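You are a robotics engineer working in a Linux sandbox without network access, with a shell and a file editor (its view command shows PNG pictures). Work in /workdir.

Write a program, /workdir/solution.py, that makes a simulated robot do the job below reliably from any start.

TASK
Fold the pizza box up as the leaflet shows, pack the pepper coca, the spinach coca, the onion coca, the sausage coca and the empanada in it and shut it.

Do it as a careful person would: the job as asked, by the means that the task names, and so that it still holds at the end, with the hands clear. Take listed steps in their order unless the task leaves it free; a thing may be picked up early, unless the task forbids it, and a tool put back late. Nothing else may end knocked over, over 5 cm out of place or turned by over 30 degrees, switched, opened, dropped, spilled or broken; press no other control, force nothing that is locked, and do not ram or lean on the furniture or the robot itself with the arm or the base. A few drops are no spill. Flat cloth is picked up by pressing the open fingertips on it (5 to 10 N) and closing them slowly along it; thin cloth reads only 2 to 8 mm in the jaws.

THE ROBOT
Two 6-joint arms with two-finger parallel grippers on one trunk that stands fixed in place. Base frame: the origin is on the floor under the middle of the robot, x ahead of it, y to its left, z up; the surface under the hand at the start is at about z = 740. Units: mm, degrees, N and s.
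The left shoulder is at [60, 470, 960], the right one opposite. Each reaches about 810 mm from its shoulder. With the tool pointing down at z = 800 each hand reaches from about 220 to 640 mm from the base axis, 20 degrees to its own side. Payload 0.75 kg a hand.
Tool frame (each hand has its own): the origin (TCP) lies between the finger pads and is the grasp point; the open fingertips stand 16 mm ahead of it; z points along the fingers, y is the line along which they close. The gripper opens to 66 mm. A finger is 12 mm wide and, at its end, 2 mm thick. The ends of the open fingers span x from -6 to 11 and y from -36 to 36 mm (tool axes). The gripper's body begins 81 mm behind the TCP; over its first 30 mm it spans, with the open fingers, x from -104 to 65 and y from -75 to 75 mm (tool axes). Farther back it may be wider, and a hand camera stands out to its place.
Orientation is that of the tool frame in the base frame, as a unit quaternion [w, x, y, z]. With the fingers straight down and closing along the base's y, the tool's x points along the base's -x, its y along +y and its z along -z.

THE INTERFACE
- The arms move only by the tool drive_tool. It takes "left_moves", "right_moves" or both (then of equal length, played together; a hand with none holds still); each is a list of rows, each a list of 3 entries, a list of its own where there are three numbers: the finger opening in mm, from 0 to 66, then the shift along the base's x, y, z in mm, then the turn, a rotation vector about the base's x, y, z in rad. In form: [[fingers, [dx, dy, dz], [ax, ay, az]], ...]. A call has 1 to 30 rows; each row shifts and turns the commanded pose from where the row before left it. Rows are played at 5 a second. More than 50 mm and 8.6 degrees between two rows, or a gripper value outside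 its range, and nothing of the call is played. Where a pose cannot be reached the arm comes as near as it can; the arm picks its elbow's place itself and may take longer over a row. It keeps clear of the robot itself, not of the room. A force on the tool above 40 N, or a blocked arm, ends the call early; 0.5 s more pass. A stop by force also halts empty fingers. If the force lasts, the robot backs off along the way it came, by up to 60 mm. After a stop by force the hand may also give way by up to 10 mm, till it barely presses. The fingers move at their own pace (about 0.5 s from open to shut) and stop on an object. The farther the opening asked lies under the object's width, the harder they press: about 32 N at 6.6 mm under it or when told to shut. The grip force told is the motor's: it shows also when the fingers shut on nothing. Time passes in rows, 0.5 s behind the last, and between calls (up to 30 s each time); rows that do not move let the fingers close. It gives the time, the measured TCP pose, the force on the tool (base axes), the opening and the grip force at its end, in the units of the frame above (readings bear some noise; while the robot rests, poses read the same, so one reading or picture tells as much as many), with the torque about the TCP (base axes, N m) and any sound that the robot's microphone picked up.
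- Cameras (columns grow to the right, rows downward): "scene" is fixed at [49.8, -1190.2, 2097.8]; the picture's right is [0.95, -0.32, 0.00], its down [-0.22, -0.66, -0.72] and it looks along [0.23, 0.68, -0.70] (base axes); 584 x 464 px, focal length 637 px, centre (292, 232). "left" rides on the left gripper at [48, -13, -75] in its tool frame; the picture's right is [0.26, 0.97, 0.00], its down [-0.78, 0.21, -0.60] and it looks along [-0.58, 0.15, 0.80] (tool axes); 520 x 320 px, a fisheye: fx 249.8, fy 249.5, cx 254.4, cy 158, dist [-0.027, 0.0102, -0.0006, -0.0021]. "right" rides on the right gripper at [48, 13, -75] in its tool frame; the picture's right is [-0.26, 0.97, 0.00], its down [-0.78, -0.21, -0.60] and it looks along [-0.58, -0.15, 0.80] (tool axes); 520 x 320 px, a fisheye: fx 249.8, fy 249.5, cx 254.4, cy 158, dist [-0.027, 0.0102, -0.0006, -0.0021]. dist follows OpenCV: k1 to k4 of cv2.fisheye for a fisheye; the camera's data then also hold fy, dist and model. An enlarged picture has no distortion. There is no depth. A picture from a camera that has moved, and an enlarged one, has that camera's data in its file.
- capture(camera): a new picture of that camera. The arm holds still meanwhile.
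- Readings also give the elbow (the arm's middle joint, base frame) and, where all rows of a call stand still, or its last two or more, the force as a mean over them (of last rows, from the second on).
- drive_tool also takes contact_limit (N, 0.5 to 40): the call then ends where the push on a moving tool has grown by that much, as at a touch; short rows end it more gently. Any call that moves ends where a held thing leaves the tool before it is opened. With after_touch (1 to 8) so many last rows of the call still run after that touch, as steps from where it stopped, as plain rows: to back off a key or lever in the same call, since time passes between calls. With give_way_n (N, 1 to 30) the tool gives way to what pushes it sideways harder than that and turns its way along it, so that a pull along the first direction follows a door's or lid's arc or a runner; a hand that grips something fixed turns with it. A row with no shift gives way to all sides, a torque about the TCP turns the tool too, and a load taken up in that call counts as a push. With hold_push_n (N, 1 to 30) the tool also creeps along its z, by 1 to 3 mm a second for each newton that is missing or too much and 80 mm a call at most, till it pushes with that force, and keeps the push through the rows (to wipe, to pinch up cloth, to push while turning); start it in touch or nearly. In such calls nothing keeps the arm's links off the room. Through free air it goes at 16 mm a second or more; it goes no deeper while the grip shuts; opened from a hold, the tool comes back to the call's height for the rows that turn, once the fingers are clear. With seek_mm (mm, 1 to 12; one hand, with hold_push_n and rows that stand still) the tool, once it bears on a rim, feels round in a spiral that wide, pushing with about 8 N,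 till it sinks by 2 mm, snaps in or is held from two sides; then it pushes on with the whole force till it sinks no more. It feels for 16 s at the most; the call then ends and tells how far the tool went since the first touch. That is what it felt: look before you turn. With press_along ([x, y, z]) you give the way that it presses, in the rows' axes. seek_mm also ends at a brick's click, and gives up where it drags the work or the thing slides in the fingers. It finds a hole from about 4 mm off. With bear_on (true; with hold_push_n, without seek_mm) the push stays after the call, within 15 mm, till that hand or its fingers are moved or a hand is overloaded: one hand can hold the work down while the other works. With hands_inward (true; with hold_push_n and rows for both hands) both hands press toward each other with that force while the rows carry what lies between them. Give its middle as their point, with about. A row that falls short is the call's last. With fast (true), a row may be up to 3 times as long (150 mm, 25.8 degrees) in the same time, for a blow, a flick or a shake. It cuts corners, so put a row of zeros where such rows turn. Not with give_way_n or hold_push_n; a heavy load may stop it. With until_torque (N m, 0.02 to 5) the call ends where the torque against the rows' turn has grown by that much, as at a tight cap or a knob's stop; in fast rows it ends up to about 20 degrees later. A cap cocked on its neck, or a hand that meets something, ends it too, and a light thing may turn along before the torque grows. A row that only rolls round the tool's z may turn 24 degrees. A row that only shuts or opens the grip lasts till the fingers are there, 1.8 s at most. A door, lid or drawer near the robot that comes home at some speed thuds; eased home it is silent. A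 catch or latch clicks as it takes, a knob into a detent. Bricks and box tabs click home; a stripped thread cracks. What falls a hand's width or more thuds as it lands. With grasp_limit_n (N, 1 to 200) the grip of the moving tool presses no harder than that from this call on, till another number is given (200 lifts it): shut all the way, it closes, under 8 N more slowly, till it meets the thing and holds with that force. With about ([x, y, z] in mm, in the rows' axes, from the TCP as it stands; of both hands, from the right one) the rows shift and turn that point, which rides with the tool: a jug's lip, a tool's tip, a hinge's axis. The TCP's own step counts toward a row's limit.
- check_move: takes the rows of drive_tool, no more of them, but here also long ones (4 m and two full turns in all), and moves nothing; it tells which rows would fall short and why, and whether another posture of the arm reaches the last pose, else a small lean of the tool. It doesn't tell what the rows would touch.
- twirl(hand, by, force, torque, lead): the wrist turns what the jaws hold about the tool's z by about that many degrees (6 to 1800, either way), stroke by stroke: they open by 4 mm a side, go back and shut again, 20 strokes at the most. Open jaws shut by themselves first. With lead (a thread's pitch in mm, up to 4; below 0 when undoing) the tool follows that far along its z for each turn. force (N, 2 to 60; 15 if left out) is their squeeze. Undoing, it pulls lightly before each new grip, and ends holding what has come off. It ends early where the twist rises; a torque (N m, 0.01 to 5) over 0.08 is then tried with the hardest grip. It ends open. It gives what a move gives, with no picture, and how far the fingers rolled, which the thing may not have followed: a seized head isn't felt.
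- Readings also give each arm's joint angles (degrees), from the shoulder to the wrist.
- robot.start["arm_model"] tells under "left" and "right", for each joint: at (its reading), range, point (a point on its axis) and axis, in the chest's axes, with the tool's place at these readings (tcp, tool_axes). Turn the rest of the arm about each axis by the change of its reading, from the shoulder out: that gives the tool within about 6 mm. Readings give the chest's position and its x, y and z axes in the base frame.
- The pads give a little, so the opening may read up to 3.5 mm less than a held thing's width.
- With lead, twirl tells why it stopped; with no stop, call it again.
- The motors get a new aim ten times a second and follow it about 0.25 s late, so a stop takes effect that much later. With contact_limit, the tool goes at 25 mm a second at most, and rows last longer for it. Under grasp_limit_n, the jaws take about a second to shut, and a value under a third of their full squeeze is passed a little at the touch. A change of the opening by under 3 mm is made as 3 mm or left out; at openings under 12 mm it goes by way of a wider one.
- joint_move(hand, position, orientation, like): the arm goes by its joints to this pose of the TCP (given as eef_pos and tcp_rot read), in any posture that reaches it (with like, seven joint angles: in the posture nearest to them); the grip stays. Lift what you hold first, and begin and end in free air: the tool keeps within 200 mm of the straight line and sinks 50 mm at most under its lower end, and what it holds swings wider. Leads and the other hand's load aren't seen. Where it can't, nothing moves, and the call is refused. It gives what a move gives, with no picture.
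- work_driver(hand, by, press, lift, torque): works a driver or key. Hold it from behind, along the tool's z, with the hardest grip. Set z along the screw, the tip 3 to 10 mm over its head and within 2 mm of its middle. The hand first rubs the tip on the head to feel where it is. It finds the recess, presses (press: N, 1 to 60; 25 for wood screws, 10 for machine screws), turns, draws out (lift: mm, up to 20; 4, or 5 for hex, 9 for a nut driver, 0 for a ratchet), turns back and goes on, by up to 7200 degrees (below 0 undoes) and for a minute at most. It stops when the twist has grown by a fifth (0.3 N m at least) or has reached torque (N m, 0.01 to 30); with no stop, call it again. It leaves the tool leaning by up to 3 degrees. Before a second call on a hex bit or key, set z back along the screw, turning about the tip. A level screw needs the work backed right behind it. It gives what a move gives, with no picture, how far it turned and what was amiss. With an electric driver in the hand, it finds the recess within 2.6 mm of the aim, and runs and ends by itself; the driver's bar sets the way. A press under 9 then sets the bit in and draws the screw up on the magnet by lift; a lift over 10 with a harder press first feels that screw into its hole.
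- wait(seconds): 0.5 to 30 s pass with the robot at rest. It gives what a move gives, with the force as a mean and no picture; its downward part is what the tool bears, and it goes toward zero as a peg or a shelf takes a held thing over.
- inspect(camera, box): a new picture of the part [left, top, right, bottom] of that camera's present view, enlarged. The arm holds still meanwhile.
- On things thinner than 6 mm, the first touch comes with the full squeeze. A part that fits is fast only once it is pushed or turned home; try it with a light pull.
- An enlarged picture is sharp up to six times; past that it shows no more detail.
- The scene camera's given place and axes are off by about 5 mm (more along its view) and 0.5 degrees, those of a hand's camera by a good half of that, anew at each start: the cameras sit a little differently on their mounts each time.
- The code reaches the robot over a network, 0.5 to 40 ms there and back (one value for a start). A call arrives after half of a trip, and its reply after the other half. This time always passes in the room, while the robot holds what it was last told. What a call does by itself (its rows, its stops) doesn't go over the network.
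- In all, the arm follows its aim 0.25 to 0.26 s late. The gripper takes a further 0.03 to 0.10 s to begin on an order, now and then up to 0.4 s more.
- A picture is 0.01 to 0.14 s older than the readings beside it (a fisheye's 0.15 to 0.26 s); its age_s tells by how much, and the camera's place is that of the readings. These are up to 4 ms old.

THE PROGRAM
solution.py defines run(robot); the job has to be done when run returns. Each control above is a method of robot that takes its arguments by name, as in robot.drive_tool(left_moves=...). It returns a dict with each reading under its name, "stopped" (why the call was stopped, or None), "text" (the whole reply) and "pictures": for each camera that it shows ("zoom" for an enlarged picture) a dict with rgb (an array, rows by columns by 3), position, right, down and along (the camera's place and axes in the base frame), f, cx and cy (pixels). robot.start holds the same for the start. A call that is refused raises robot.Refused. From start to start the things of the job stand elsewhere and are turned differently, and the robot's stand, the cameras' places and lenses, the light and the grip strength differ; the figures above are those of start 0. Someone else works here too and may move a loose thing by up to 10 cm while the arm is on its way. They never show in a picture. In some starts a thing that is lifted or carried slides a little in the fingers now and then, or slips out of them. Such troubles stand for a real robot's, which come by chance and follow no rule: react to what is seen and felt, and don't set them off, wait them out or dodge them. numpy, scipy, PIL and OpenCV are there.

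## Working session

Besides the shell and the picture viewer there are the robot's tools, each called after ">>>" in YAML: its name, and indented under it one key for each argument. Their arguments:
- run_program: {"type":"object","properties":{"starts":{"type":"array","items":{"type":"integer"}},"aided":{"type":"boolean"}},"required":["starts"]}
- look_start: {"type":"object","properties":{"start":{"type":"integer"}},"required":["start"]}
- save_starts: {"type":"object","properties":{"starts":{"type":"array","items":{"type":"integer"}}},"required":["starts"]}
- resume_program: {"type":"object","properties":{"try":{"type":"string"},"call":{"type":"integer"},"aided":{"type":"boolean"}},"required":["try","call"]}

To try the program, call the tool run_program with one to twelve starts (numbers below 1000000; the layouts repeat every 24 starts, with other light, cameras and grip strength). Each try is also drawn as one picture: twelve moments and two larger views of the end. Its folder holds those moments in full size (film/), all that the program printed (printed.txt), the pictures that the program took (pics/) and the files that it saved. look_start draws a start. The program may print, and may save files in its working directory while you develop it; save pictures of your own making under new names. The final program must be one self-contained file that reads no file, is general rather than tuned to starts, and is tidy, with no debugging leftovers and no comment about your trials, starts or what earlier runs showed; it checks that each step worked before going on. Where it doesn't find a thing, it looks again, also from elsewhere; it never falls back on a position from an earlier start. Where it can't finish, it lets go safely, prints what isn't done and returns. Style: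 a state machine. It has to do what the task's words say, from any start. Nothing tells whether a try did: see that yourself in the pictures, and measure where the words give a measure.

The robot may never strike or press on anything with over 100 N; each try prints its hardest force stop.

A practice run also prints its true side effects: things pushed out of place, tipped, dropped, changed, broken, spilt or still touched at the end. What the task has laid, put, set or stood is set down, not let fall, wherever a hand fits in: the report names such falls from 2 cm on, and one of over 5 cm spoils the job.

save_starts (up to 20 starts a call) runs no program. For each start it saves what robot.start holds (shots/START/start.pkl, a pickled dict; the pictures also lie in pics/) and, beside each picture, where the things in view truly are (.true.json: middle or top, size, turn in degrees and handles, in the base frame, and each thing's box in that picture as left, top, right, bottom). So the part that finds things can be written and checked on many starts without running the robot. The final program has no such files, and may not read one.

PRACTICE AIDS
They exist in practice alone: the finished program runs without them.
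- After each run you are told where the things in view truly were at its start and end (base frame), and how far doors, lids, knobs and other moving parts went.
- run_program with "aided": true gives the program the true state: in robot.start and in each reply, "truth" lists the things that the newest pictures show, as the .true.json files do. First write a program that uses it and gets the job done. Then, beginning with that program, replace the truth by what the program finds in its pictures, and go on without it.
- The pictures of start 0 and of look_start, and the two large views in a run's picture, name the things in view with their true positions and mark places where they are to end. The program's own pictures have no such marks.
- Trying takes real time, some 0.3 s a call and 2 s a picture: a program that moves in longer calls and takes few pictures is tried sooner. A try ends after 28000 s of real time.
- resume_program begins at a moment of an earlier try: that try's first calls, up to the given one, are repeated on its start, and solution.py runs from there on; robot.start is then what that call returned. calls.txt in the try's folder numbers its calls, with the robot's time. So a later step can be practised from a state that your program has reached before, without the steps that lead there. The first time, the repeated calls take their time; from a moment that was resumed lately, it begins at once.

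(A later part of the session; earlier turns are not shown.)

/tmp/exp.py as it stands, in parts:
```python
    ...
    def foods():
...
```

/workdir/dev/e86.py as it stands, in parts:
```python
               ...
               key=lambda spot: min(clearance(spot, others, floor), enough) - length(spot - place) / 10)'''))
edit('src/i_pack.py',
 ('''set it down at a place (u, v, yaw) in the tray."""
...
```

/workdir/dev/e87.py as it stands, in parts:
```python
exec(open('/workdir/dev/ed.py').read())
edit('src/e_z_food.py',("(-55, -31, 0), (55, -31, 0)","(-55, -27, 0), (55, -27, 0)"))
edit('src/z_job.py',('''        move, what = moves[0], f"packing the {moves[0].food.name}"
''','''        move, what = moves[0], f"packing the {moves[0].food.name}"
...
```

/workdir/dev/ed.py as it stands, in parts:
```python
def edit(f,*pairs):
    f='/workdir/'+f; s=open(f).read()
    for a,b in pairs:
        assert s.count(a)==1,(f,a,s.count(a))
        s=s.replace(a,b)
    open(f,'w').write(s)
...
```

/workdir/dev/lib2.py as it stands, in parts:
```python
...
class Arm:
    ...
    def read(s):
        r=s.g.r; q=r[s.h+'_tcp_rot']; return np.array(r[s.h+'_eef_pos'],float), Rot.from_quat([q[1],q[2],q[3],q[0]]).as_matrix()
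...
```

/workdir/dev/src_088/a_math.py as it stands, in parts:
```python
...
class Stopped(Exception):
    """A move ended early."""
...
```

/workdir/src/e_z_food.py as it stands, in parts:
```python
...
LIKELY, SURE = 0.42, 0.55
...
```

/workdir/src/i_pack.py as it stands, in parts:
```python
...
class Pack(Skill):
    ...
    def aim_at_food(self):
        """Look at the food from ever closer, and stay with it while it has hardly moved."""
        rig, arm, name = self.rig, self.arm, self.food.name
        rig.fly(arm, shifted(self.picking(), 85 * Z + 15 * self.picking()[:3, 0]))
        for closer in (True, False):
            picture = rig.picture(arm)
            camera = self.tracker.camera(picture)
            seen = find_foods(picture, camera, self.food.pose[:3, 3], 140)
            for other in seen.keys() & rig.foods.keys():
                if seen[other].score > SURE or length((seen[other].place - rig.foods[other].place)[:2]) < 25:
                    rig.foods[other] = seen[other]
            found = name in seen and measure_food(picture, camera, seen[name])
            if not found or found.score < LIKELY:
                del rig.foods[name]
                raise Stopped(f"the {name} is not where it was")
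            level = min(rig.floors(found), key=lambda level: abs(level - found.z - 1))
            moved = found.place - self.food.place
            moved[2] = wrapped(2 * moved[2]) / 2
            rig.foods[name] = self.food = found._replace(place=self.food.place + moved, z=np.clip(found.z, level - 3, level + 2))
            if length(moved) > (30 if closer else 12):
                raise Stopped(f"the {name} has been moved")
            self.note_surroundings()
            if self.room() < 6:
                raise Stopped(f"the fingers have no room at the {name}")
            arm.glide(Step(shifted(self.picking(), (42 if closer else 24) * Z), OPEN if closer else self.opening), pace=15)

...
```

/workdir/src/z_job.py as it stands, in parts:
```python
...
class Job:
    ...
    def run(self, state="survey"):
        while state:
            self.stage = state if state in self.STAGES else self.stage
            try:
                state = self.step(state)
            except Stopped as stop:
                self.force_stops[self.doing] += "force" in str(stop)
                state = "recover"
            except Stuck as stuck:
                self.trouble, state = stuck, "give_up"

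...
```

```bash
cd /workdir; cat > /tmp/e6.py <<'E'
exec(open('/workdir/dev/ed.py').read())
edit('src/i_pack.py',
('''            if not found or found.score < LIKELY:
                del rig.foods[name]
                raise Stopped(f"the {name} is not where it was")
''','''            if not found or found.score < LIKELY:
                if closer or self.wary:
                    del rig.foods[name]
                    raise Stopped(f"the {name} is not where it was")
                found = self.food
'''))
E
python3 /tmp/e6.py; sed -n 175,540p src/g_skills.py
```

```text
    def outline(self):
        return [self.pressing] + [planar(self.travel, 0) @ self.pressing] * bool(self.travel.any())

    def firm_spots(self):
        return [self.spot, placed(planar(self.travel, 0), self.spot)]

    def take(self):
        touch_down(self.rig, {self.arm: self.rig.box @ self.pressing}, 9)
        self.arm.move(Step(force=self.arm.push_for(29, 22)), STILL)


def touch_down(rig, goals, force):
    """Bring open fingertips down on the card and press."""
    rig.make_way(goals)
    rig.move({arm: arm.route(shifted(T, 20 * Z), OPEN, rig.safe_height()) for arm, T in goals.items()}, 45, 8, free=True)
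    rig.move({arm: [Step(shifted(T, 10 * Z)), Step(shifted(T, 5 * Z)), Step(shifted(T, 2 * Z)), Step(T), Step(force=-force * Z), STILL]
              for arm, T in goals.items()}, 12)
    for arm in goals:
        arm.holding = True


def lift_off(rig, *arms):
    for arm in arms:
        arm.holding = False
    rig.move({arm: [RELAX, Step(shifted(arm.aim, 12 * Z)), Step(shifted(arm.aim, 80 * Z))] for arm in arms}, 35, free=True)


class Drag:
    """Slide the flat blank some way, given in its own frame, with a fingertip of each hand on it."""
    FORCE = 9.0
    SPOTS = grid((0, -55, 55), (0, -50, 50, 180, 230, 275, -120))

    def __init__(self, rig, travel):
        self.rig, self.travel, self.holds = rig, travel, []

    def choose(self, box):
        hold = Hold(self.rig, self.SPOTS, self.travel)
        options = [{tuple(way.settings[0]): way for way in hold.ranked([arm], box)[::-1]}.values() for arm in self.rig.arms]

        def merit(pair):
            apart = (box[:2, :2] @ (pair[0].settings[0] - pair[1].settings[0]))[1]
            return min(way.merit for way in pair) + min(apart, 360) / 120

        for pair in sorted(product(*options), key=merit, reverse=True)[:12]:
            if cKDTree(hold.swept(pair[:1])[0]).query(hold.swept(pair[1:])[0])[0].min() > 35:
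                self.holds = [Hold(self.rig, self.SPOTS, self.travel) for _ in pair]
                for hold, way in zip(self.holds, pair):
                    hold.adopt(way)
                return True
        return False

    def run(self):
        rig, box, down = self.rig, self.rig.box, -self.FORCE * Z
        slides = {hold: placed(box @ planar(self.travel, 0), hold.spot) - placed(box, hold.spot) for hold in self.holds}
        shares = np.linspace(0, 1, int(max(map(length, slides.values())) / 8) + 3)[1:]
        arms = [hold.arm for hold in self.holds]
        touch_down(rig, {hold.arm: box @ hold.pressing for hold in self.holds}, self.FORCE)
        rig.assume_moved(self.travel, 10, 3)
        rig.move({hold.arm: [Step(box @ planar(self.travel * share, 0) @ hold.pressing, None,
                                  down + capped(slides[hold] / 2, self.FORCE / 2)) for share in shares] + [STILL]
                  for hold in self.holds})
        for _ in range(4):
            if max(length(arm.miss()[:2]) for arm in arms) < 2.5:
                break
            rig.move({arm: [Step(force=arm.force_to_arrive(2, 12)), STILL] for arm in arms})
        rig.move({arm: [Step(force=down)] for arm in arms})
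        lift_off(rig, *arms)


class Grip(Skill):
    """Pinch a side wall from above, to hold the box, or to carry it some way and leave that side upright."""
    WIDTH, DEPTH, UPRIGHT, AT_STOP = 30.0, 23.0, 89.5, 92.5

    def __init__(self, rig, spots, travel=np.zeros(3), angles=None, sides=SIDES):
        super().__init__(rig, angles)
        self.spots, self.travel, self.sides = spots, travel, sides

    def ways(self):
        for name, v, flip, tipped in product(self.sides, self.spots, (1, -1), (0, -10, 10, -20, 20)):
            if self.angles[name] > 70:
                yield abs(tipped) / 60 + abs(v - self.spots[0]) / 100, name, v, flip, tipped

    def setup(self, name, v, flip, tipped):
        up = PANELS[name].out
        self.name = name
        self.pinch = tip_at(PANELS[name].crease + up * (WALL - self.DEPTH) + Y * v,
                            attitude(Y * sin(tipped) - up * cos(tipped), Z * flip))

    def at(self, angle=None):
        return panel_poses({self.name: self.angles[self.name] if angle is None else angle})[self.name] @ self.pinch

    def outline(self):
        return [planar(self.travel * share, 0) @ self.at() for share in (0, 0.5, 1)]

    def take(self):
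        self.sight(backed(self.at(), 85), 40)
        self.angles = self.rig.angles
        self.hover(backed(self.at(), self.DEPTH + 12), self.WIDTH)
        self.arm.move(self.step(self.at()), pace=12)
        self.arm.move(Step(width=0), STILL, grasp_limit_n=200)
        self.arm.holding = True
        if not 0.8 < self.arm.width < 7:
            raise Stopped("the side wall is not in the fingers")

    def stand_at(self, angle):
        self.arm.move(self.step(self.at()), Step(force=-8 * Z), self.step(self.at(angle), None, -14 * Z), pace=12)
        self.tracker.assume_angle(self.name, angle - 1, 2)

    def sway(self, shares):
        """Steps that lean the upright side out (-1) or in (1), wherever the box has slid to."""
        slid = (inverse(self.rig.box) @ self.arm.pose - self.at(self.UPRIGHT))[:3, 3] * [1, 1, 0]
        return [self.step(shifted(self.at(self.UPRIGHT + 2.5 * share), slid), None, -3 * share * PANELS[self.name].out - 14 * Z)
                for share in shares]

    def let_go(self):
        self.arm.holding = False
        self.arm.glide(RELAX, Step(width=24), STILL, Step(backed(self.arm.aim, 30)), Step(backed(self.arm.aim, 90), 40), pace=30)

    def run(self):
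        self.rig.park(self.arm.other)
        self.take()
        count = int(max(length(self.travel[:2]) / 12, abs(self.travel[2]) / 3)) + 2 * self.travel.any()
        steps = [self.step(planar(self.travel * share, 3) @ self.at()) for share in np.linspace(0, 1, count)]
        self.rig.assume_moved(self.travel, 5, 3)
        self.arm.move(*steps, self.step(self.at()), STILL, pace=14)
        self.stand_at(self.AT_STOP)
        self.let_go()


# ---------------------------------------------------------------- sides, ears, wings and flap

class FlapSkill(Skill):
    """A move on a side, a wing or the flap while the panel that it hangs on lies flat."""
    LEEWAY = {**dict.fromkeys(SIDES, 65), **dict.fromkeys(WINGS, 25), FLAP: 55}

    def __init__(self, rig, name, angles=None):
        super().__init__(rig, angles)
        self.name, self.panel, self.raises = name, PANELS[name], [name]
        self.out, self.axis = self.panel.out, np.cross(self.panel.out, Z)
        self.span = ((self.panel.outline - self.panel.crease[:2]) @ self.out[:2]).max()

    def ways(self):
        for along, heading, tipped in product((0, -0.5, 0.5, -1, 1), (1, -1), (6, 12, 18)):
            yield tipped / 40 + abs(along) / 5, along, heading, tipped

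    def setup(self, along, heading, tipped):
        """The fingers close across the crease and lean a little along it, so that one corner of each tip leads."""
        self.hinge = self.panel.crease + self.axis * along * self.LEEWAY[self.name]
        R = leaning(self.axis * heading, tipped)
        self.outer = np.sign(R[:, 1] @ self.out)
        self.upright = turn(Z, -6 * np.sign(np.cross(Z, R[:, 0]) @ self.out)) @ R

    def finger_at(self, point, tilt, width, finger):
        """The pose with the outer (1) or the inner (-1) fingertip at a point, tilted the way the card folds."""
        return tip_at(point, turn(self.axis, tilt) @ self.upright, finger * self.outer * width / 2, 7.5)


class Pry(FlapSkill):
    """Start a crease from flat: one fingertip pins the card inside it, the other lifts the free edge."""
    INSIDE, LAST_TILT = 11.3, 38

    def __init__(self, rig, name, angles=None, pressing=30.0):
        super().__init__(rig, name, angles)
        self.pressing, self.gap = pressing, self.span + self.INSIDE
        self.opening = min(self.gap + 5, OPEN)
        self.first_tilt = -bearing(3.8, self.opening)

    def anchor(self):
        return self.hinge - self.out * self.INSIDE + THICKNESS * Z

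    def firm_spots(self):
        return [self.anchor()]

    def outline(self):
        return [self.finger_at(self.anchor(), tilt, width, -1) for tilt, width in ((0, OPEN), (20, self.gap), (40, self.gap - 5))]

    def pinned(self, anchor, tilt, width, squeeze=0.0, force=None):
        return self.step(self.finger_at(anchor, tilt, width, -1), width - squeeze, force)

    def anchored(self):
        """Where the inner fingertip has got to."""
        return self.tip(-self.outer * self.arm.width / 2, 7.5)

    def run(self):
        arm, anchor, tilt, opening, inward = self.arm, self.anchor(), self.first_tilt, self.opening, -2 * self.out
        self.sight(self.finger_at(anchor + 70 * Z, tilt, opening, -1))
        self.hover(self.finger_at(anchor + 10 * Z, tilt, opening, -1), opening)
        self.tracker.loosen(10, 3.5, [self.name], 8)
        arm.move(self.pinned(anchor, tilt, opening), Step(force=-12 * Z), STILL, pace=3, grasp_limit_n=200)
        anchor[2] = self.anchored()[2]
        arm.fix_lag(*(self.pinned(anchor, t, self.gap).pose for t in (tilt, 16)))
        arm.move(self.pinned(anchor, tilt, opening, 0, inward - 20 * Z), self.pinned(anchor, tilt, self.gap, 6), STILL, STILL,
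                 late=True)
        arm.move(self.step(force=inward + arm.push_for(self.pressing)))
        for bent in (3, 9, 14, 18, 22, 26, 31, 37, 44, 52):
            width = arm.width
            slid = self.out * np.clip((self.anchored() - anchor) @ self.out, -2, self.gap - width + 2)
            needed = bearing(self.span * sin(bent) - THICKNESS, self.span * cos(bent) + max(width + 2 - self.span, 0)) + 0.5
            if needed > self.LAST_TILT + 3 or width < self.span - 9:
                break
            tilt, push = min(needed, self.LAST_TILT), inward + arm.push_for(self.pressing - 3 * (bent > 18))
            arm.move(self.pinned(anchor + slid, tilt, width, min(11, 6 + bent / 3), push), spin=4)
            if bent > 3 and arm.reading("grip_force") < 3:
                break
        self.tracker.assume_angle(self.name, max(float(springback(bent)) - 5, self.angles[self.name]), 7)
        arm.move(self.pinned(self.anchored(), tilt, arm.width, 0, -10 * Z), Step(force=-4 * Z))
        arm.fixed_lag = None
        arm.glide(RELAX, *(Step(shifted(arm.aim, rise * Z)) for rise in (5, 12, 22, 40)),
                  self.pinned(self.anchor() + 70 * Z, self.first_tilt, OPEN), pace=25)


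class Press(FlapSkill):
    """Fold a started crease over with the pad of the outer finger, while the other hand holds the box."""
    TILT, WIDTH, FROM_EDGE, MOMENT = -6, 60.0, 14.0, 200.0

    def __init__(self, rig, name, goal=150.0, seconds=0.0, angles=None):
        super().__init__(rig, name, angles)
        self.goal, self.seconds, self.level = goal, seconds, 0.0
        self.start = float(np.clip(self.angles.get(name, 0), 6, 110))
        if name in SIDES:
            spots = np.r_[grid((0, -55, 55), (0, -50, 50)), grid((0,), (115, -115))]
        else:
            spots = grid((0, -45, 45), (250, 215, 285, 180))
        self.helpers = [Hold(rig, spots, angles=angles)]

    def firm_spots(self):
        return [self.hinge - 12 * self.out]

    def contact(self, angle):
        """Where the fingertip is when the card stands at an angle: under its edge at first, then on its back."""
        along, back = self.out * cos(angle) + Z * sin(angle), self.out * sin(angle) - Z * cos(angle)
        edge = self.hinge + (Z + back) * THICKNESS / 2 + self.span * along
        if angle >= 80:
            return edge - self.FROM_EDGE * along
        first = min(self.span * sin(self.start) - 1, self.FROM_EDGE)
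        below = np.interp(angle, (50, 80), (first, self.FROM_EDGE))
        return edge - below * (Z + 0.19 * self.out)

    def at(self, angle, off=0.0):
        return self.finger_at(self.contact(angle) + off + self.level * Z, self.TILT, self.WIDTH, 1)

    def outline(self):
        return [self.at(self.start, 7 * self.out), self.at(70), self.at(self.goal)]

    def push(self, angle, bent):
        """The force on card that is bent so far beyond its rest."""
        strength = self.MOMENT / (self.span - self.FROM_EDGE) * np.clip(bent / 40, 0, 1)
        return strength * (Z * cos(angle) - self.out * sin(angle)) - self.out * np.interp(angle, (45, 80), (3, 0))

    def fingertip(self):
        return self.tip(self.outer * self.WIDTH / 2, 7.5) - self.level * Z

    def find_table(self):
        """Touch the table beside the card's edge, so that the fingertip is sure to pass under it."""
        down = self.at(self.start, 7 * self.out - self.contact(self.start)[2] * Z)
        self.arm.move(self.step(down), Step(force=-9 * Z), STILL, pace=5)
        self.level = float(np.clip(self.fingertip()[2], -4, 4))

    def reached(self):
        inward, up = (self.fingertip() - self.hinge - Z * THICKNESS / 2) @ np.c_[-self.out, Z]
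        return 180 - bearing(up, inward) + np.degrees(THICKNESS / 2 / np.hypot(inward, up))

    def bend_over(self, goal):
        """Push the card over in stages, trimming the push after each so that the fingertip keeps to its way."""
        arm, trim = self.arm, NO_FORCE
        arm.move(RELAX, self.step(self.at(self.start), None, self.push(self.start, 0)), STILL, pace=3)
        stages = [self.start] + [angle for angle in (85, 108, 128, 148) if self.start + 8 < angle < goal - 5] + [goal]
        for first, last in zip(stages, stages[1:]):
            steps = [self.step(self.at(angle), None, self.push(angle, angle - self.start))
                     for angle in np.linspace(first, last, int(abs(last - first) / 6) + 2)[1:]]
            arm.move(*(step._replace(force=step.force + trim) for step in steps), STILL)
            trim = capped(trim + arm.force_to_arrive(2) - arm.drive.force, 5)

    def run(self):
        rig, arm, (holder,) = self.rig, self.arm, self.helpers
        holder.take()
        clear = 7 * self.out + (self.span * sin(self.start) + 10 - self.contact(self.start)[2]) * Z
        self.sight(self.at(self.start, clear + 40 * Z))
        self.start = float(np.clip(rig.angles[self.name], 6, 110))
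        self.hover(self.at(self.start, clear))
        if self.start < 20:
            self.find_table()
        else:
            self.hover(self.at(self.start, 7 * self.out))
        self.tracker.loosen(4, 2, CREASES, 0.5)
        self.tracker.assume_angle(self.name, (self.start + springback(self.goal)) / 2, 30)
        for ear in (name for name in CREASES if PANELS[name].parent == self.name):
            self.tracker.assume_angle(ear, -35, 10)
        aim = min(self.goal, 145) if self.name in SIDES else self.goal
        self.bend_over(aim)
        for _ in range(8):
            lacking = self.goal - self.reached()
            if lacking < 1.5 or length(arm.felt) > 24:
                break
            aim += min(0.8 * lacking, 4)
            arm.move(self.step(self.at(aim)), STILL)
        rig.wait(self.seconds)
        rest = springback(self.goal)
        arm.move(*(self.step(self.at(a), None, self.push(a, a - rest - 10) * (a > rest)) for a in np.linspace(aim, rest, 9)[1:]))
        arm.glide(self.step(self.at(rest, 10 * self.out), None, NO_FORCE), self.step(self.at(rest, 10 * self.out + 70 * Z)), pace=25)
        holder.let_go()


class Twist(Skill):
    """Fold an ear in: pinch it from above and swing it round its crease, while the other hand holds the box."""
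    WIDTH, SECONDS, SIDE_LEFT_AT = 30.0, 30, 93.0

    def __init__(self, rig, name, goal=168.0, angles=None):
        super().__init__(rig, angles)
        self.name, self.goal = name, goal
        self.panel, self.start = PANELS[name], self.angles.get(name, 0)
        self.depth = np.interp(goal, (155, 168), (20, 13))
        spots = (170, 240, -160) if name in FRONT_EARS else (-130, -160, -50, 230, 275)
        self.helpers = [Hold(rig, grid((0,), spots), angles=angles)]

    def ways(self):
        return [(0, 1), (0, -1)]

    def setup(self, flip):
        self.flip = flip

    def lifted(self, angle):
        """A front ear is lifted over its slot, which would catch it."""
        return np.interp(angle, (100, 118), (self.name in FRONT_EARS, 0))

    def at(self, angle, above=0.0):
        side = self.panel.parent
        up = PANELS[side].out
        spot = self.panel.crease + up * (49.4 - self.depth + above) + self.panel.out * (36 + self.depth / 3)
        leaning_in = np.interp(angle - self.start, (0, 40), (self.angles[side], self.SIDE_LEFT_AT - 4 * self.lifted(angle)))
        return panel_poses({side: leaning_in, self.name: angle})[self.name] @ tip_at(spot, attitude(-up, Z * self.flip))

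    def outline(self):
        return [self.at(angle) for angle in np.linspace(self.start, self.goal, 5)]

    def swing(self, first, last, count):
        """A light push inward keeps the side from being bent back meanwhile."""
        out = PANELS[self.panel.parent].out
        return [self.step(self.at(angle), None, (3 * self.lifted(angle) - 2) * (angle > 60) * out)
                for angle in np.linspace(first, last, count)[1:]]

    def run(self):
        rig, arm, (holder,) = self.rig, self.arm, self.helpers
        holder.take()
        self.sight(self.at(self.start, 75), 40)
        self.angles, self.start = rig.angles, rig.angles[self.name]
        self.hover(self.at(self.start, self.depth + 12), self.WIDTH)
        rest = 86 if self.name in FRONT_EARS else 98
        self.tracker.loosen(4, 2, [self.name], 8)
        arm.move(self.step(self.at(self.start)), pace=10)
        arm.move(Step(width=0), STILL, grasp_limit_n=200)
        self.tracker.assume_angles({self.panel.parent: (90.5, 2.4), self.name: (65, 22)})
        arm.move(*self.swing(self.start, self.goal, 26), STILL, spin=8)
        rig.wait(self.SECONDS)
        arm.move(*self.swing(self.goal, rest, 11), spin=8)
        self.tracker.assume_angle(self.name, rest, 15)
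        arm.glide(Step(None, 22, NO_FORCE), STILL, self.step(self.at(rest, 35)), self.step(self.at(rest, 90), 40), pace=30)
        holder.let_go()
```

```bash
cd /workdir; cat src/h_front.py src/e_room.py; sed -n 1,130p src/d_vision.py
```

```text
# ---------------------------------------------------------------- the front

def ray(degrees):
    """The way in which a panel of the front points when it is bent so far in all."""
    return Z * sin(degrees) - Y * cos(degrees)


class Front(Skill):
    """Raise the front wall, roll the inner wall over it and squeeze the two together.

    The other hand first lifts the box, so that a finger gets under the card. Then it holds a side upright,
    which makes that side's ear a stop for the wall.
    """
    WIDTH, LIFT = 60.0, 45.0
    HINGE = np.array([0, -91.5, THICKNESS / 2])
    # the states that the front can be left in: each crease's angle and its doubt
    LOCKED = dict(zip(FRONT_CHAIN + FRONT_EARS, ((90, 1), (84, 2.4), (96, 2.4), (90, 1), (90, 1))))
    SPRUNG = dict(zip(FRONT_CHAIN + FRONT_EARS, ((51, 5), (44, 7), (65, 8), (86, 2.4), (86, 2.4))))
    RAISED = dict(zip(FRONT_CHAIN + FRONT_EARS, ((36, 9), (3, 2), (3, 10), (86, 2.4), (86, 2.4))))
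    RAISING = ((12, 90), (25, 86), (40, 84), (55, 84), (70, 84), (85, 84))
    LEAVING = ((70, 84), (55, 84), (42, 84), (45, 125))
    # the wall's angle, the bend above it, and the push on the inner wall
    ROLLING = ((30, 0, 0), (45, 0, 0), (60, 0, 0), (75, 3, 0), (88, 8, 2), (90, 25, 3), (90, 42, 3), (90, 55, 4))
    # the bend above the wall, the tool's lean, the push, the squeeze, and how far along the inner wall
    CLOSING = ((70, 33, 3, 0, 40), (85, 25, 4, 0, 40), (100, 15, 4, 0, 40), (112, 8, 4, 0, 40), (124, 3, 4, 1, 40),
               (136, 0, 3, 2, 42), (148, 0, 3, 2, 44), (158, 0, 1, 3, 45))

    def __init__(self, rig, angles=None):
        super().__init__(rig, angles)
        self.wall = self.angles.get("front wall", 0)
        self.bend = self.angles.get("wall top", 0) + self.angles.get("inner wall", 0)
        self.helpers, self.raises = [Grip(rig, (50, 25), angles=angles)], ["front wall"]

    def ways(self):
        for u, flip in product((0, -25, 25), (1, -1)):
            yield abs(u) / 60, u, flip

    def setup(self, u, flip):
        self.hinge, self.flip = self.HINGE + X * u, flip

    def finger_at(self, offset, tipped, width, finger):
        """The pose with the fingertip nearer the lid (1) or the other one (-1) at an offset from the wall's crease."""
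        return tip_at(self.hinge + offset, attitude(lean(Y, tipped), Y * self.flip), finger * self.flip * width / 2)

    def under(self, offset):
        return self.finger_at(offset, 35, self.WIDTH, -1)

    @staticmethod
    def on_inner_wall(wall, bend, along):
        return WALL * ray(wall) + 6.5 * ray(wall + min(0.6 * bend, 90)) + along * ray(wall + bend) + 2 * ray(wall + bend - 90)

    def rolling(self, wall, bend, push):
        width = np.interp(wall + bend, (30, 75), (30, self.WIDTH))
        return self.finger_at(self.on_inner_wall(wall, bend, 40), 36, width, 1), width, -push * ray(wall + bend - 90)

    def straddling(self, wall):
        return self.finger_at(44 * ray(wall) + 6 * ray(wall - 90), 36, OPEN, -1), OPEN, NO_FORCE

    def closing(self, bend, tipped, push, squeeze, along):
        offset = self.on_inner_wall(90, bend, along)
        width = (offset[1] + THICKNESS / 2) / cos(tipped)
        return self.finger_at(offset, tipped, width, 1), width - squeeze, 2 * Y * (push > 1) - push * Z

    def outline(self):
        raising = [self.under(-120 * Y + 2.5 * Z), self.under(84 * ray(85)), self.under(125 * ray(45))]
        rolling = [self.rolling(*self.ROLLING[k])[0] for k in (0, 4, 7)] + [self.closing(*row)[0] for row in self.CLOSING[1::3]]
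        if self.bend >= 25:
            return [self.straddling(self.wall)[0]] + rolling[2:]
        return raising + rolling if self.wall < 22 else rolling

    def run(self):
        (holder,) = self.helpers
        if self.wall < 22 and self.bend < 25:
            self.raise_wall(holder)
        else:
            holder.take()
            holder.stand_at(holder.UPRIGHT)
        self.roll()
        self.squeeze()
        self.seat(holder)
        self.tracker.loosen(5, 2.5, SIDES, 1)
        if self.rig.is_locked:
            self.tracker.expect_either(self.LOCKED)
        self.arm.glide(RELAX, Step(width=50), STILL, STILL, Step(shifted(self.arm.aim, 80 * Z)))
        holder.let_go()

    def raise_wall(self, holder):
        arm = self.arm
        holder.take()
        self.sight(self.under(-125 * Y + 70 * Z))
        self.hover(self.under(-120 * Y + 12.5 * Z))
        arm.move(self.step(self.under(-118 * Y + 2.5 * Z)), pace=6)
        self.tracker.assume_angles({**self.RAISED, "front wall": (20, 20)})
        self.tracker.loosen(3, 1.5, SIDES, 2)
        holder.arm.move(self.step(shifted(holder.at(), self.LIFT * Z)), STILL, pace=12)
        arm.move(self.step(self.under(-93 * Y + 2.5 * Z)), STILL, pace=8)
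        holder.stand_at(holder.UPRIGHT)
        arm.move(*(self.step(self.under(reach * ray(angle))) for angle, reach in self.RAISING + self.LEAVING), pace=12)
        self.tracker.assume_angles(self.RAISED)
        self.sight(shifted(self.rolling(30, 0, 0)[0], 60 * Z - 35 * Y), 40)
        self.wall = self.rig.angles["front wall"]
        if self.wall < 22:
            raise Stopped("the front wall has not come up")

    def roll(self):
        """Bring the wall upright and bend the inner wall down behind it, from however far it was bent before."""
        if self.bend < 25:
            first = max(self.wall - 9, 21)
            rows = [self.rolling(wall, max(bend, self.bend), push) for wall, bend, push in ((first, 0, 0),) + self.ROLLING
                    if wall >= first]
            off, beyond = 9 * ray(first + self.bend - 90), 28 * ray(first + self.bend)
        else:
            rows = [self.straddling(wall) for wall in np.linspace(self.wall, 90, 6)]
            rows += [self.rolling(*row) for row in self.ROLLING if row[1] > self.bend]
            off, beyond = np.zeros(3), -35 * lean(Y, 36)
        rows += [self.closing(*row) for row in self.CLOSING if row[0] > min(self.bend - 15, 150)]
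        entry, width, _ = rows[0]
        self.fly(shifted(entry, off + beyond + 40 * Z), width)
        self.hover(shifted(entry, off + beyond))
        self.tracker.expect_either(self.LOCKED, self.SPRUNG, self.RAISED)
        self.arm.move(self.step(shifted(entry, off)), *(self.step(*row) for row in rows), STILL, pace=12, late=True,
                      grasp_limit_n=200)

    def on_front_wall(self, height, tipped=0.0):
        return self.finger_at(height * Z - THICKNESS / 2 * Y, tipped, self.arm.width, -1)

    def squeeze(self):
        """Scrape the tabs along the base into their slots, with the outer finger set on the wall anew each time."""
        arm = self.arm
        for push, lift in ((0, 0), (0, 0), (-4, 0), (-4, 3), (-8, 3), (-8, 6), (-12, 6)):
            arm.move(self.step(self.on_front_wall(8.5), 0, push * Y + lift * Z), STILL, STILL, pace=5)
            if arm.width < 11:
                break

    def seat(self, holder):
        """Get the tabs home. A side that is not quite upright is in their way, so the other hand sways the one it holds."""
        for first, last in ((0, 0), (-1, 1), (1, -1), (-1, 0.5), (0.5, -0.5)):
            self.arm.move(self.step(force=-3 * Z), STILL, STILL, self.step(force=-9 * Z), STILL, STILL, grasp_limit_n=5)
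            if self.rig.is_locked:
                break
            self.pull_down(holder, np.linspace(first, last, 28))

    def pull_down(self, holder, sways):
        """Take the two walls higher up and rock them, which works the inner one down."""
        arm = self.arm
        arm.move(Step(None, arm.width + 6, NO_FORCE), STILL, self.step(self.on_front_wall(24)), pace=5)
        arm.move(Step(width=0), STILL, STILL, grasp_limit_n=200)
        self.rig.move({arm: [self.step(self.on_front_wall(22), None, -14 * Z), STILL], holder.arm: holder.sway(sways[:1])}, 5)
        down = arm.push_for(30, 24)
        rocking = [self.step(self.on_front_wall(22 - 3 * share, 6 * sin(1260 * share)), None, down)
                   for share in np.linspace(0, 1, len(sways) + 1)[1:]]
        self.rig.move({arm: rocking + [STILL], holder.arm: holder.sway(sways)}, spin=5)


# ---------------------------------------------------------------- seeing the room

class Chart:
    """A square grid laid over the table, on which pictures are drawn as if from above."""

    def __init__(self, corner, size, cell):
        self.corner, self.cell = np.array(corner, float), cell
        self.shape = tuple(int(side / cell) for side in size)
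        self.points = (self.corner + cell * grid(*map(range, self.shape))).reshape(self.shape + (2,))

    def index(self, points):
        cells = np.clip(np.rint((points[..., :2] - self.corner) / self.cell), 0, np.array(self.shape) - 1).astype(int)
        return cells[..., 0], cells[..., 1]

    def draw(self, picture, camera, z=TABLE):
        """The picture's colours on the level plane at z, and where it shows that plane."""
        points = placed(inverse(camera), np.dstack([self.points, np.full(self.shape, z)]))
        pixels = picture.project(points).astype(np.float32)
        seen = picture.shows(pixels) & (points[..., 2] > 0.2 * length(points))
        return cv2.remap(picture.rgb, pixels, None, cv2.INTER_LINEAR).astype(np.float32), seen

    def mask(self, polygons, margin=0.0):
        image = np.zeros(self.shape, np.uint8)
        for polygon in polygons:
            corners = np.rint((polygon[:, 1::-1] - self.corner[::-1]) / self.cell * 16).astype(np.int32)
            cv2.fillPoly(image, [corners], 1, shift=4)
        return self.distance(image > 0) <= margin

    def distance(self, mask):
        return np.minimum(cv2.distanceTransform(np.uint8(~mask), cv2.DIST_L2, 5), 1e3) * self.cell

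    def match(self, evidence, polygons, yaws, band):
        """The score and the (x, y, yaw) at which a shape best covers the evidence, with none in a band round it."""
        reach = self.cell * int(max(length(polygon).max() for polygon in polygons) / self.cell + band / self.cell + 1)
        stamp, found = Chart((-reach, -reach), (2 * reach + self.cell,) * 2, self.cell), []
        for yaw in yaws:
            distance = stamp.distance(stamp.mask([polygon @ turn(Z, yaw)[:2, :2].T for polygon in polygons]))
            inside, around = distance == 0, (distance > 0) & (distance <= band)
            kernel = np.float32(inside / inside.sum() - around / around.sum())
            score = cv2.filter2D(np.float32(evidence), -1, kernel, borderType=cv2.BORDER_CONSTANT)
            found.append((score.max(), *self.points[np.unravel_index(score.argmax(), self.shape)], yaw))
        return max(found)[0], np.array(max(found)[1:])


TABLE_CHART = Chart((100, -850), (800, 1700), 4)


def redness(rgb):
    return np.log((rgb[..., 0] + 5) / (rgb[..., 2] + 5))


def whiteness(rgb, seen):
    """1 for white, -1 for brown, 0 for what is hidden or dark."""
    value = np.clip((0.38 - redness(rgb)) / 0.15, -1, 1)
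    bright = rgb[..., 2] > 0.5 * np.percentile(rgb[..., 2][seen], 90)
    return value * seen * ((value < 0) | bright)


def find_blank(views):
    """Where the flat blank may lie, roughly, from pictures and the poses of their cameras; the likeliest place first."""
    evidence = np.mean([whiteness(*TABLE_CHART.draw(*view)) for view in views], 0)
    outlines = [panel.outline for panel in PANELS.values()]
    for _ in range(3):
        place = TABLE_CHART.match(evidence, outlines, range(0, 360, 4), 30)[1]
        yield place
        yield TABLE_CHART.match(evidence, outlines, place[2] + np.arange(160, 201, 4), 30)[1]
        evidence[blank_mask(planar(place))] = 0


def blank_mask(box, margin=0.0):
    return TABLE_CHART.mask([placed(box, np.pad(panel.outline, ((0, 0), (0, 1)))) for panel in PANELS.values()], margin)


class Room:
    """How high things stand on and round the table: the robot's stand, the leaflet and the boards."""
    BOARDS = ((265, 100), (180, 100))
    STAND_TOP, STAND_BERTH = 845, 8
    LEAFLET_SLOPE, LEAFLET_HEIGHT, LADEN_BOARD = 1.5, 275, 32
    FIRM_FROM = 280

    def __init__(self):
        self.boards = []
        self.leaflet = np.zeros(TABLE_CHART.shape, bool)
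        self.update()

    def chart(self, views, box):
        """Find the leaflet and the boards in pictures taken while the flat blank lies at this pose."""
        chart, blank = TABLE_CHART, blank_mask(box, 10)
        white = np.array([whiteness(*chart.draw(*view)) for view in views])
        ahead = (chart.points[..., 0] > 400) & ~blank
        solid = ahead & (white.max(0) > 0.5) & ((white < -0.5).sum(0) < 0.34 * (white > 0.5).sum(0))
        solid = cv2.morphologyEx(np.uint8(solid), cv2.MORPH_OPEN, np.ones((4, 4), np.uint8))
        self.leaflet = cv2.morphologyEx(solid, cv2.MORPH_CLOSE, np.ones((15, 15), np.uint8)) > 0
        self.find_boards(views, blank | self.leaflet)

    def find_boards(self, views, taken):
        """The long board lies on one side of the robot and the short one on the other."""
        chart, total, count = TABLE_CHART, 0, 0
        for view in views:
            rgb, seen = chart.draw(*view, TABLE + 10)
            wood = seen & (redness(rgb) > 0.4) & ~taken
            if wood.sum() > 500:
                yellow = np.log(rgb + 3) @ [-0.6, 1, -0.4]
                total, count = total + wood * np.clip((yellow - np.median(yellow[wood])) / 0.06 - 0.6, -1, 1), count + wood
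        halves = [np.where(side * chart.points[..., 1] > 0, total / np.maximum(count, 1), -1) for side in (1, -1)]
        pairs = [[(*chart.match(half, [rectangle(*size)[:, :2]], range(0, 180, 4), 16), size) for half, size in zip(halves, sizes)]
                 for sizes in (self.BOARDS, self.BOARDS[::-1])]
        best = max(pairs, key=lambda pair: pair[0][0] + pair[1][0])
        self.boards = [(place, size) for score, place, size in best if score > 0.45]
        self.update()

    def update(self):
        chart = TABLE_CHART
        boards = chart.mask([placed(planar(place), rectangle(*size)) for place, size in self.boards])
        slope = np.minimum(chart.distance(~self.leaflet) * self.LEAFLET_SLOPE, self.LEAFLET_HEIGHT)
        heights = np.maximum(slope, boards * self.LADEN_BOARD)
        stand = chart.points[..., 0] <= STAND_EDGE + self.STAND_BERTH
        heights[stand] = self.STAND_TOP - TABLE
        self.room_left = chart.distance(boards | self.leaflet) - chart.distance(~(boards | self.leaflet))
        levels = np.arange(0, 300, 10)
        spans = np.array([chart.distance(heights > level) for level in levels], np.float32)
        above = np.maximum(levels[:, None] - levels - 5, 0)
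        self.gaps = np.array([np.hypot(spans, rise[:, None, None]).min(0) for rise in above], np.float32)

    def gap(self, points):
        """How far points are from the things in the room."""
        level = np.clip((points[..., 2] - TABLE) // 10, 0, len(self.gaps) - 1).astype(int)
        return self.gaps[(level, *TABLE_CHART.index(points))]

    def ease(self, paths):
        """How well the hand stays clear of the room along each path; below 0 it does not."""
        body, fingers = placed(paths, HAND_CORNERS), placed(paths, FINGER_CORNERS)
        return np.min([(self.gap(body).min(-1) - 8) / 6, (self.gap(fingers).min(-1) - 4) / 6,
                       (body[..., 2].min(-1) - TABLE - 12) / 6], axis=(0, -1))

    def card_gap(self, boxes, angles):
        """How far the box, at each of these poses, lies from the boards, the leaflet and the stand."""
        footprint = np.unique(np.rint(card_points(angles) * [1, 1, 0] / 12) * 12, axis=0)
        gap = self.room_left[TABLE_CHART.index(placed(boxes, footprint))].min(-1)
        return np.minimum(gap, self.stand_gap(boxes, card_corners(angles)))

    @staticmethod
    def stand_gap(boxes, card):
        """How far from the stand those points of the card are that do not fit under it."""
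        return placed(boxes, card[card[:, 2] > 20])[..., 0].min(-1, initial=1e3) - STAND_EDGE


# ---------------------------------------------------------------- seeing the box

def sample(image, pixels):
    return ndimage.map_coordinates(image, [pixels[..., 1], pixels[..., 0]], order=1, mode="nearest")


def parabola_peak(profiles, index):
    """The fraction by which each profile's peak lies beside its highest sample."""
    a, b, c = (profiles[np.arange(len(index)), index + k] for k in (-1, 0, 1))
    return np.clip(0.5 * (a - c) / np.minimum(a - 2 * b + c, -1e-6), -1, 1)


class Picture:
    """A picture with its lens, and a mask of where it shows the room and not the robot."""

    def __init__(self, data, arm=None):
        self.rgb, self.arm = np.asarray(data["rgb"]), arm
        self.lens = {key: data.get(key) for key in ("f", "fy", "cx", "cy", "dist")}
        self.fisheye = data.get("model") == "fisheye"
        left, _, right = np.linalg.svd(np.c_[data["right"], data["down"], data["along"]])
        self.pose = pose(data["position"], left @ right)
        if arm:
            self.joints, self.mount = arm.read_joints(), inverse(arm.read_pose()) @ self.pose
        self.pixel = 1 / data["f"]
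        self.clear = np.zeros(self.rgb.shape[:2], np.uint8)
        self.clear[3:-3, 3:-3] = 1
        if self.fisheye:
            rows, columns = np.indices(self.clear.shape)
            self.clear[np.hypot(columns - data["cx"], rows - data["cy"]) > 245] = 0
        smooth = cv2.GaussianBlur(self.rgb.astype(np.float32), (0, 0), 0.6)
        self.white = np.maximum(smooth[..., 2] - 0.45 * smooth[..., 0], 0)
        self.scale = cv2.dilate(self.white, np.ones((7, 7), np.uint8)) + 0.3 * np.percentile(self.white, 95) + 3

    def project(self, points):
        """The pixels of points given in the camera's frame."""
        lens = self.lens
        if self.fisheye:
            radius = length(points[..., :2]) + 1e-9
            angle = np.minimum(np.arctan2(radius, points[..., 2]), 1.4)
            gain = angle * np.polyval([*lens["dist"][::-1], 1], angle ** 2) / radius
        else:
            gain = 1 / np.maximum(points[..., 2], 1e-3)
        focal = [lens["f"], lens["fy"] or lens["f"]]
        return points[..., :2] * gain[..., None] * focal + [lens["cx"] - 0.5, lens["cy"] - 0.5]

    def cells(self, pixels):
        """The nearest row and column, held within the picture."""
        columns, rows = np.moveaxis(np.clip(np.rint(pixels), 0, np.array(self.clear.shape[::-1]) - 1).astype(int), -1, 0)
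        return rows, columns

    def shows(self, pixels):
        return self.clear[self.cells(pixels)] > 0

    def hide(self, camera, parts):
        for part in parts:
            points = placed(inverse(camera), part)
            points = points[points[:, 2] > 0.2 * length(points)]
            if len(points) > 2:
                hull = cv2.convexHull(np.rint(self.project(points)).astype(np.int32))
                cv2.fillConvexPoly(self.clear, hull, 0)
                cv2.polylines(self.clear, [hull], True, 0, 5)

    def edge_maps(self, slack):
        """For twelve directions, how surely the white ends that way within some pixels."""
        gx, gy = (cv2.Sobel(self.white, cv2.CV_32F, *order) / (4 * self.scale) for order in ((1, 0), (0, 1)))
        strength = np.clip((np.hypot(gx, gy) - 0.08) / 0.17, 0, 1) * self.clear
        way = bearing(-gy, -gx)
        disc = cv2.getStructuringElement(cv2.MORPH_ELLIPSE, (2 * slack - 1,) * 2)
        return np.array([cv2.GaussianBlur(cv2.dilate(strength * (abs(wrapped(way - 30 * k)) < 27), disc), (0, 0), slack / 2)
                         for k in range(12)])

    def find_edges(self, rays, across, reach):
        """How many pixels beside each ray the white ends, and whether it does so clearly."""
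        steps = np.arange(-reach - 1.5, reach + 1.6, 0.5)
        pixels = self.project(rays[:, None] + across[:, None] * (steps * self.pixel)[:, None])
        white = sample(self.white, pixels)
        drop = (white[:, :-4] - white[:, 4:]) / sample(self.scale, pixels[:, 2:-2])
        steps, inner = steps[2:-2], drop[:, 1:-1]
        peaks = (inner >= drop[:, :-2]) & (inner > drop[:, 2:]) & (inner > 0.13) & self.shows(pixels[:, 3:-3])
        best = (peaks * np.minimum(inner, 0.35) / (1 + (steps[1:-1] / reach) ** 2 * 2)).argmax(1)
        return steps[best + 1] + 0.5 * parabola_peak(drop, best + 1), peaks.any(1)


def finger_lines(width):
    """Points on the fingertips' outlines, the way along each line, and a point inside that finger."""
    a, b = np.array([7.7, width / 2, FINGERTIP]), np.array([-2.6, width / 2, FINGERTIP])
    lines = ((a + Y, np.array([0.2, 0.46, -1]) * 18, 8), (a, b - a, 6), (b, np.array([-0.32, 0.09, -1]) * 25, 8))
    one = np.array([(start + way * share, unit(way), (2.5, width / 2 + 2, 6))
                    for start, way, count in lines for share in np.linspace(0.2, 0.85, count)])
    return np.moveaxis(np.r_[one, one * [1, -1, 1]], 1, 0)


class Tracker:
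    """A Kalman filter over each arm's joint offsets, camera mount and joint gains, the box's place and its creases."""
    PER_ARM = 18
    PLACE, ANGLES = slice(36, 39), slice(39, 39 + len(CREASES))
    SIZE = ANGLES.stop
    PICTURE_DOUBT = np.r_[[0.4] * 3, [0.1] * 3, [0.4] * len(CREASES)]

    def __init__(self):
        self.forget()

    def forget(self):
        self.x, self.guesses, self.fixed = np.zeros(self.SIZE), (), ()
        arm = [1.2, 1, 1, 2.5, 2, 1.5] + [3] * 3 + [0.3] * 3 + [0.006, 0.012, 0.012, 0.004, 0.006, 0.002]
        self.P = np.diag(np.array(arm * 2 + [300, 300, 90] + [0.2] * len(CREASES)) ** 2)

    def first(self, arm):
        return 0 if arm.name == "left" else self.PER_ARM

    def true_joints(self, arm, read, x=None):
        own = (self.x if x is None else x)[self.first(arm):]
        return read + own[:6] + own[12:18] * (read - arm.usual_joints)

    def motor_joints(self, arm, true):
        own = self.x[self.first(arm):]
        return arm.usual_joints + (true - own[:6] - arm.usual_joints) / (1 + own[12:18])

    @property
    def place(self):
        return self.x[self.PLACE].copy()

    @property
    def angles(self):
        return dict(zip(CREASES, self.x[self.ANGLES]))

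    @property
    def doubts(self):
```

```bash
cd /workdir; cat > /tmp/e7.py <<'E'
exec(open('/workdir/dev/ed.py').read())
edit('src/z_job.py',('''            except Stuck as stuck:
                self.trouble, state = stuck, "give_up"''','''            except (Stuck, np.linalg.LinAlgError) as trouble:
                self.trouble, state = trouble, "give_up"'''))
E
python3 /tmp/e7.py; sh b.sh; (python3 dev/fake.py 4; python3 dev/fake.py 18) > /tmp/f0.txt 2>&1 & (python3 dev/fake.py 15; python3 dev/fake.py 21) ; wait; cat /tmp/f0.txt; sed -n '/def aim_at_food/,/def hold_as/p' src/i_pack.py; python3 -m pyflakes solution.py 2>&1 | head -5
```

```text
15 survey(403,53,164) ears(350,40,158) wings(420,60,172) wings(420,80,180) pack(380,20,172) 0 pep:0/0/0/3.8 0 spi:0/0/0/2.6 0 oni:0/0/0/1.1 0 sau:270/90/8/0.8 0 emp:0/0/0/2.4 334 end 05:24 real 24s cpu 24s sim 645s
21 survey(376,18,171) sides(380,-20,195) ears(380,-40,150) ears(340,-20,202) front(360,-20,188) wings(390,60,180) 0 pep:0/0/0/3.3 0 spi:0/0/0/4.0 0 oni:0/0/0/3.0 0 sau:0/0/0/3.3 0 emp:0/0/-8/2.0 335 end 05:24 real 18s cpu 18s sim 647s
4 survey(410,-22,173) ears(400,20,158) ears(410,-20,202) ears(410,20,150) wings(440,40,172) wings(410,100,180) pack(380,20,172) 0 pep:0/0/0/2.1 0 spi:180/0/0/2.6 0 oni:180/0/0/2.4 0 sau:0/0/0/1.8 0 emp:90/270/16/1.0 343 end 05:24 real 27s cpu 27s sim 636s
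18 survey(440,131,161) sides(400,120,150) ears(410,120,158) ears(360,60,158) wings(420,120,172) pack(340,60,180) 0 pep:0/0/0/2.2 0 spi:0/0/0/1.1 0 oni:180/0/0/2.4 0 sau:0/0/0/2.5 0 emp:0/0/0/3.6 339 end 05:24 real 21s cpu 21s sim 667s
    def aim_at_food(self):
        """Look at the food from ever closer, and stay with it while it has hardly moved."""
        rig, arm, name = self.rig, self.arm, self.food.name
        rig.fly(arm, shifted(self.picking(), 85 * Z + 15 * self.picking()[:3, 0]))
        for closer in (True, False):
            picture = rig.picture(arm)
            camera = self.tracker.camera(picture)
            seen = find_foods(picture, camera, self.food.pose[:3, 3], 140)
            for other in seen.keys() & rig.foods.keys():
                if seen[other].score > SURE or length((seen[other].place - rig.foods[other].place)[:2]) < 25:
                    rig.foods[other] = seen[other]
            found = name in seen and measure_food(picture, camera, seen[name])
            if not found or found.score < LIKELY:
                if closer or self.wary:
                    del rig.foods[name]
                    raise Stopped(f"the {name} is not where it was")
                found = self.food
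            level = min(rig.floors(found), key=lambda level: abs(level - found.z - 1))
            moved = found.place - self.food.place
            moved[2] = wrapped(2 * moved[2]) / 2
            rig.foods[name] = self.food = found._replace(place=self.food.place + moved, z=np.clip(found.z, level - 3, level + 2))
            if length(moved) > (30 if closer else 12):
                raise Stopped(f"the {name} has been moved")
            self.note_surroundings()
            if self.room() < 6:
                raise Stopped(f"the fingers have no room at the {name}")
            arm.glide(Step(shifted(self.picking(), (42 if closer else 24) * Z), OPEN if closer else self.opening), pace=15)

    def has_food(self):
        return -14 < self.arm.width - self.span < 3

    def take(self):
        arm = self.arm
        arm.move(Step(self.picking()), STILL, pace=8)
        self.rig.set_down.discard(self.food.name)
        arm.move(Step(width=0), STILL, STILL, STILL, grasp_limit_n=self.SQUEEZE)
        self.wait_for_fingers()
        if arm.width > self.span + 3:
            # So light a grip stalls if the fingertips bear on the board.
            arm.move(Step(shifted(arm.aim, 3 * Z)), STILL, STILL)
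            self.wait_for_fingers()
        if not self.has_food():
            raise Stopped(f"the {self.food.name} is not in the fingers")
        self.hold_as(self.food)

    def wait_for_fingers(self):
        for _ in range(4):
            width = self.arm.width
            self.arm.move(STILL, STILL)
            if abs(self.arm.width - width) < 0.5:
                break

    def hold_as(self, food):
python3.13: No module named pyflakes
```

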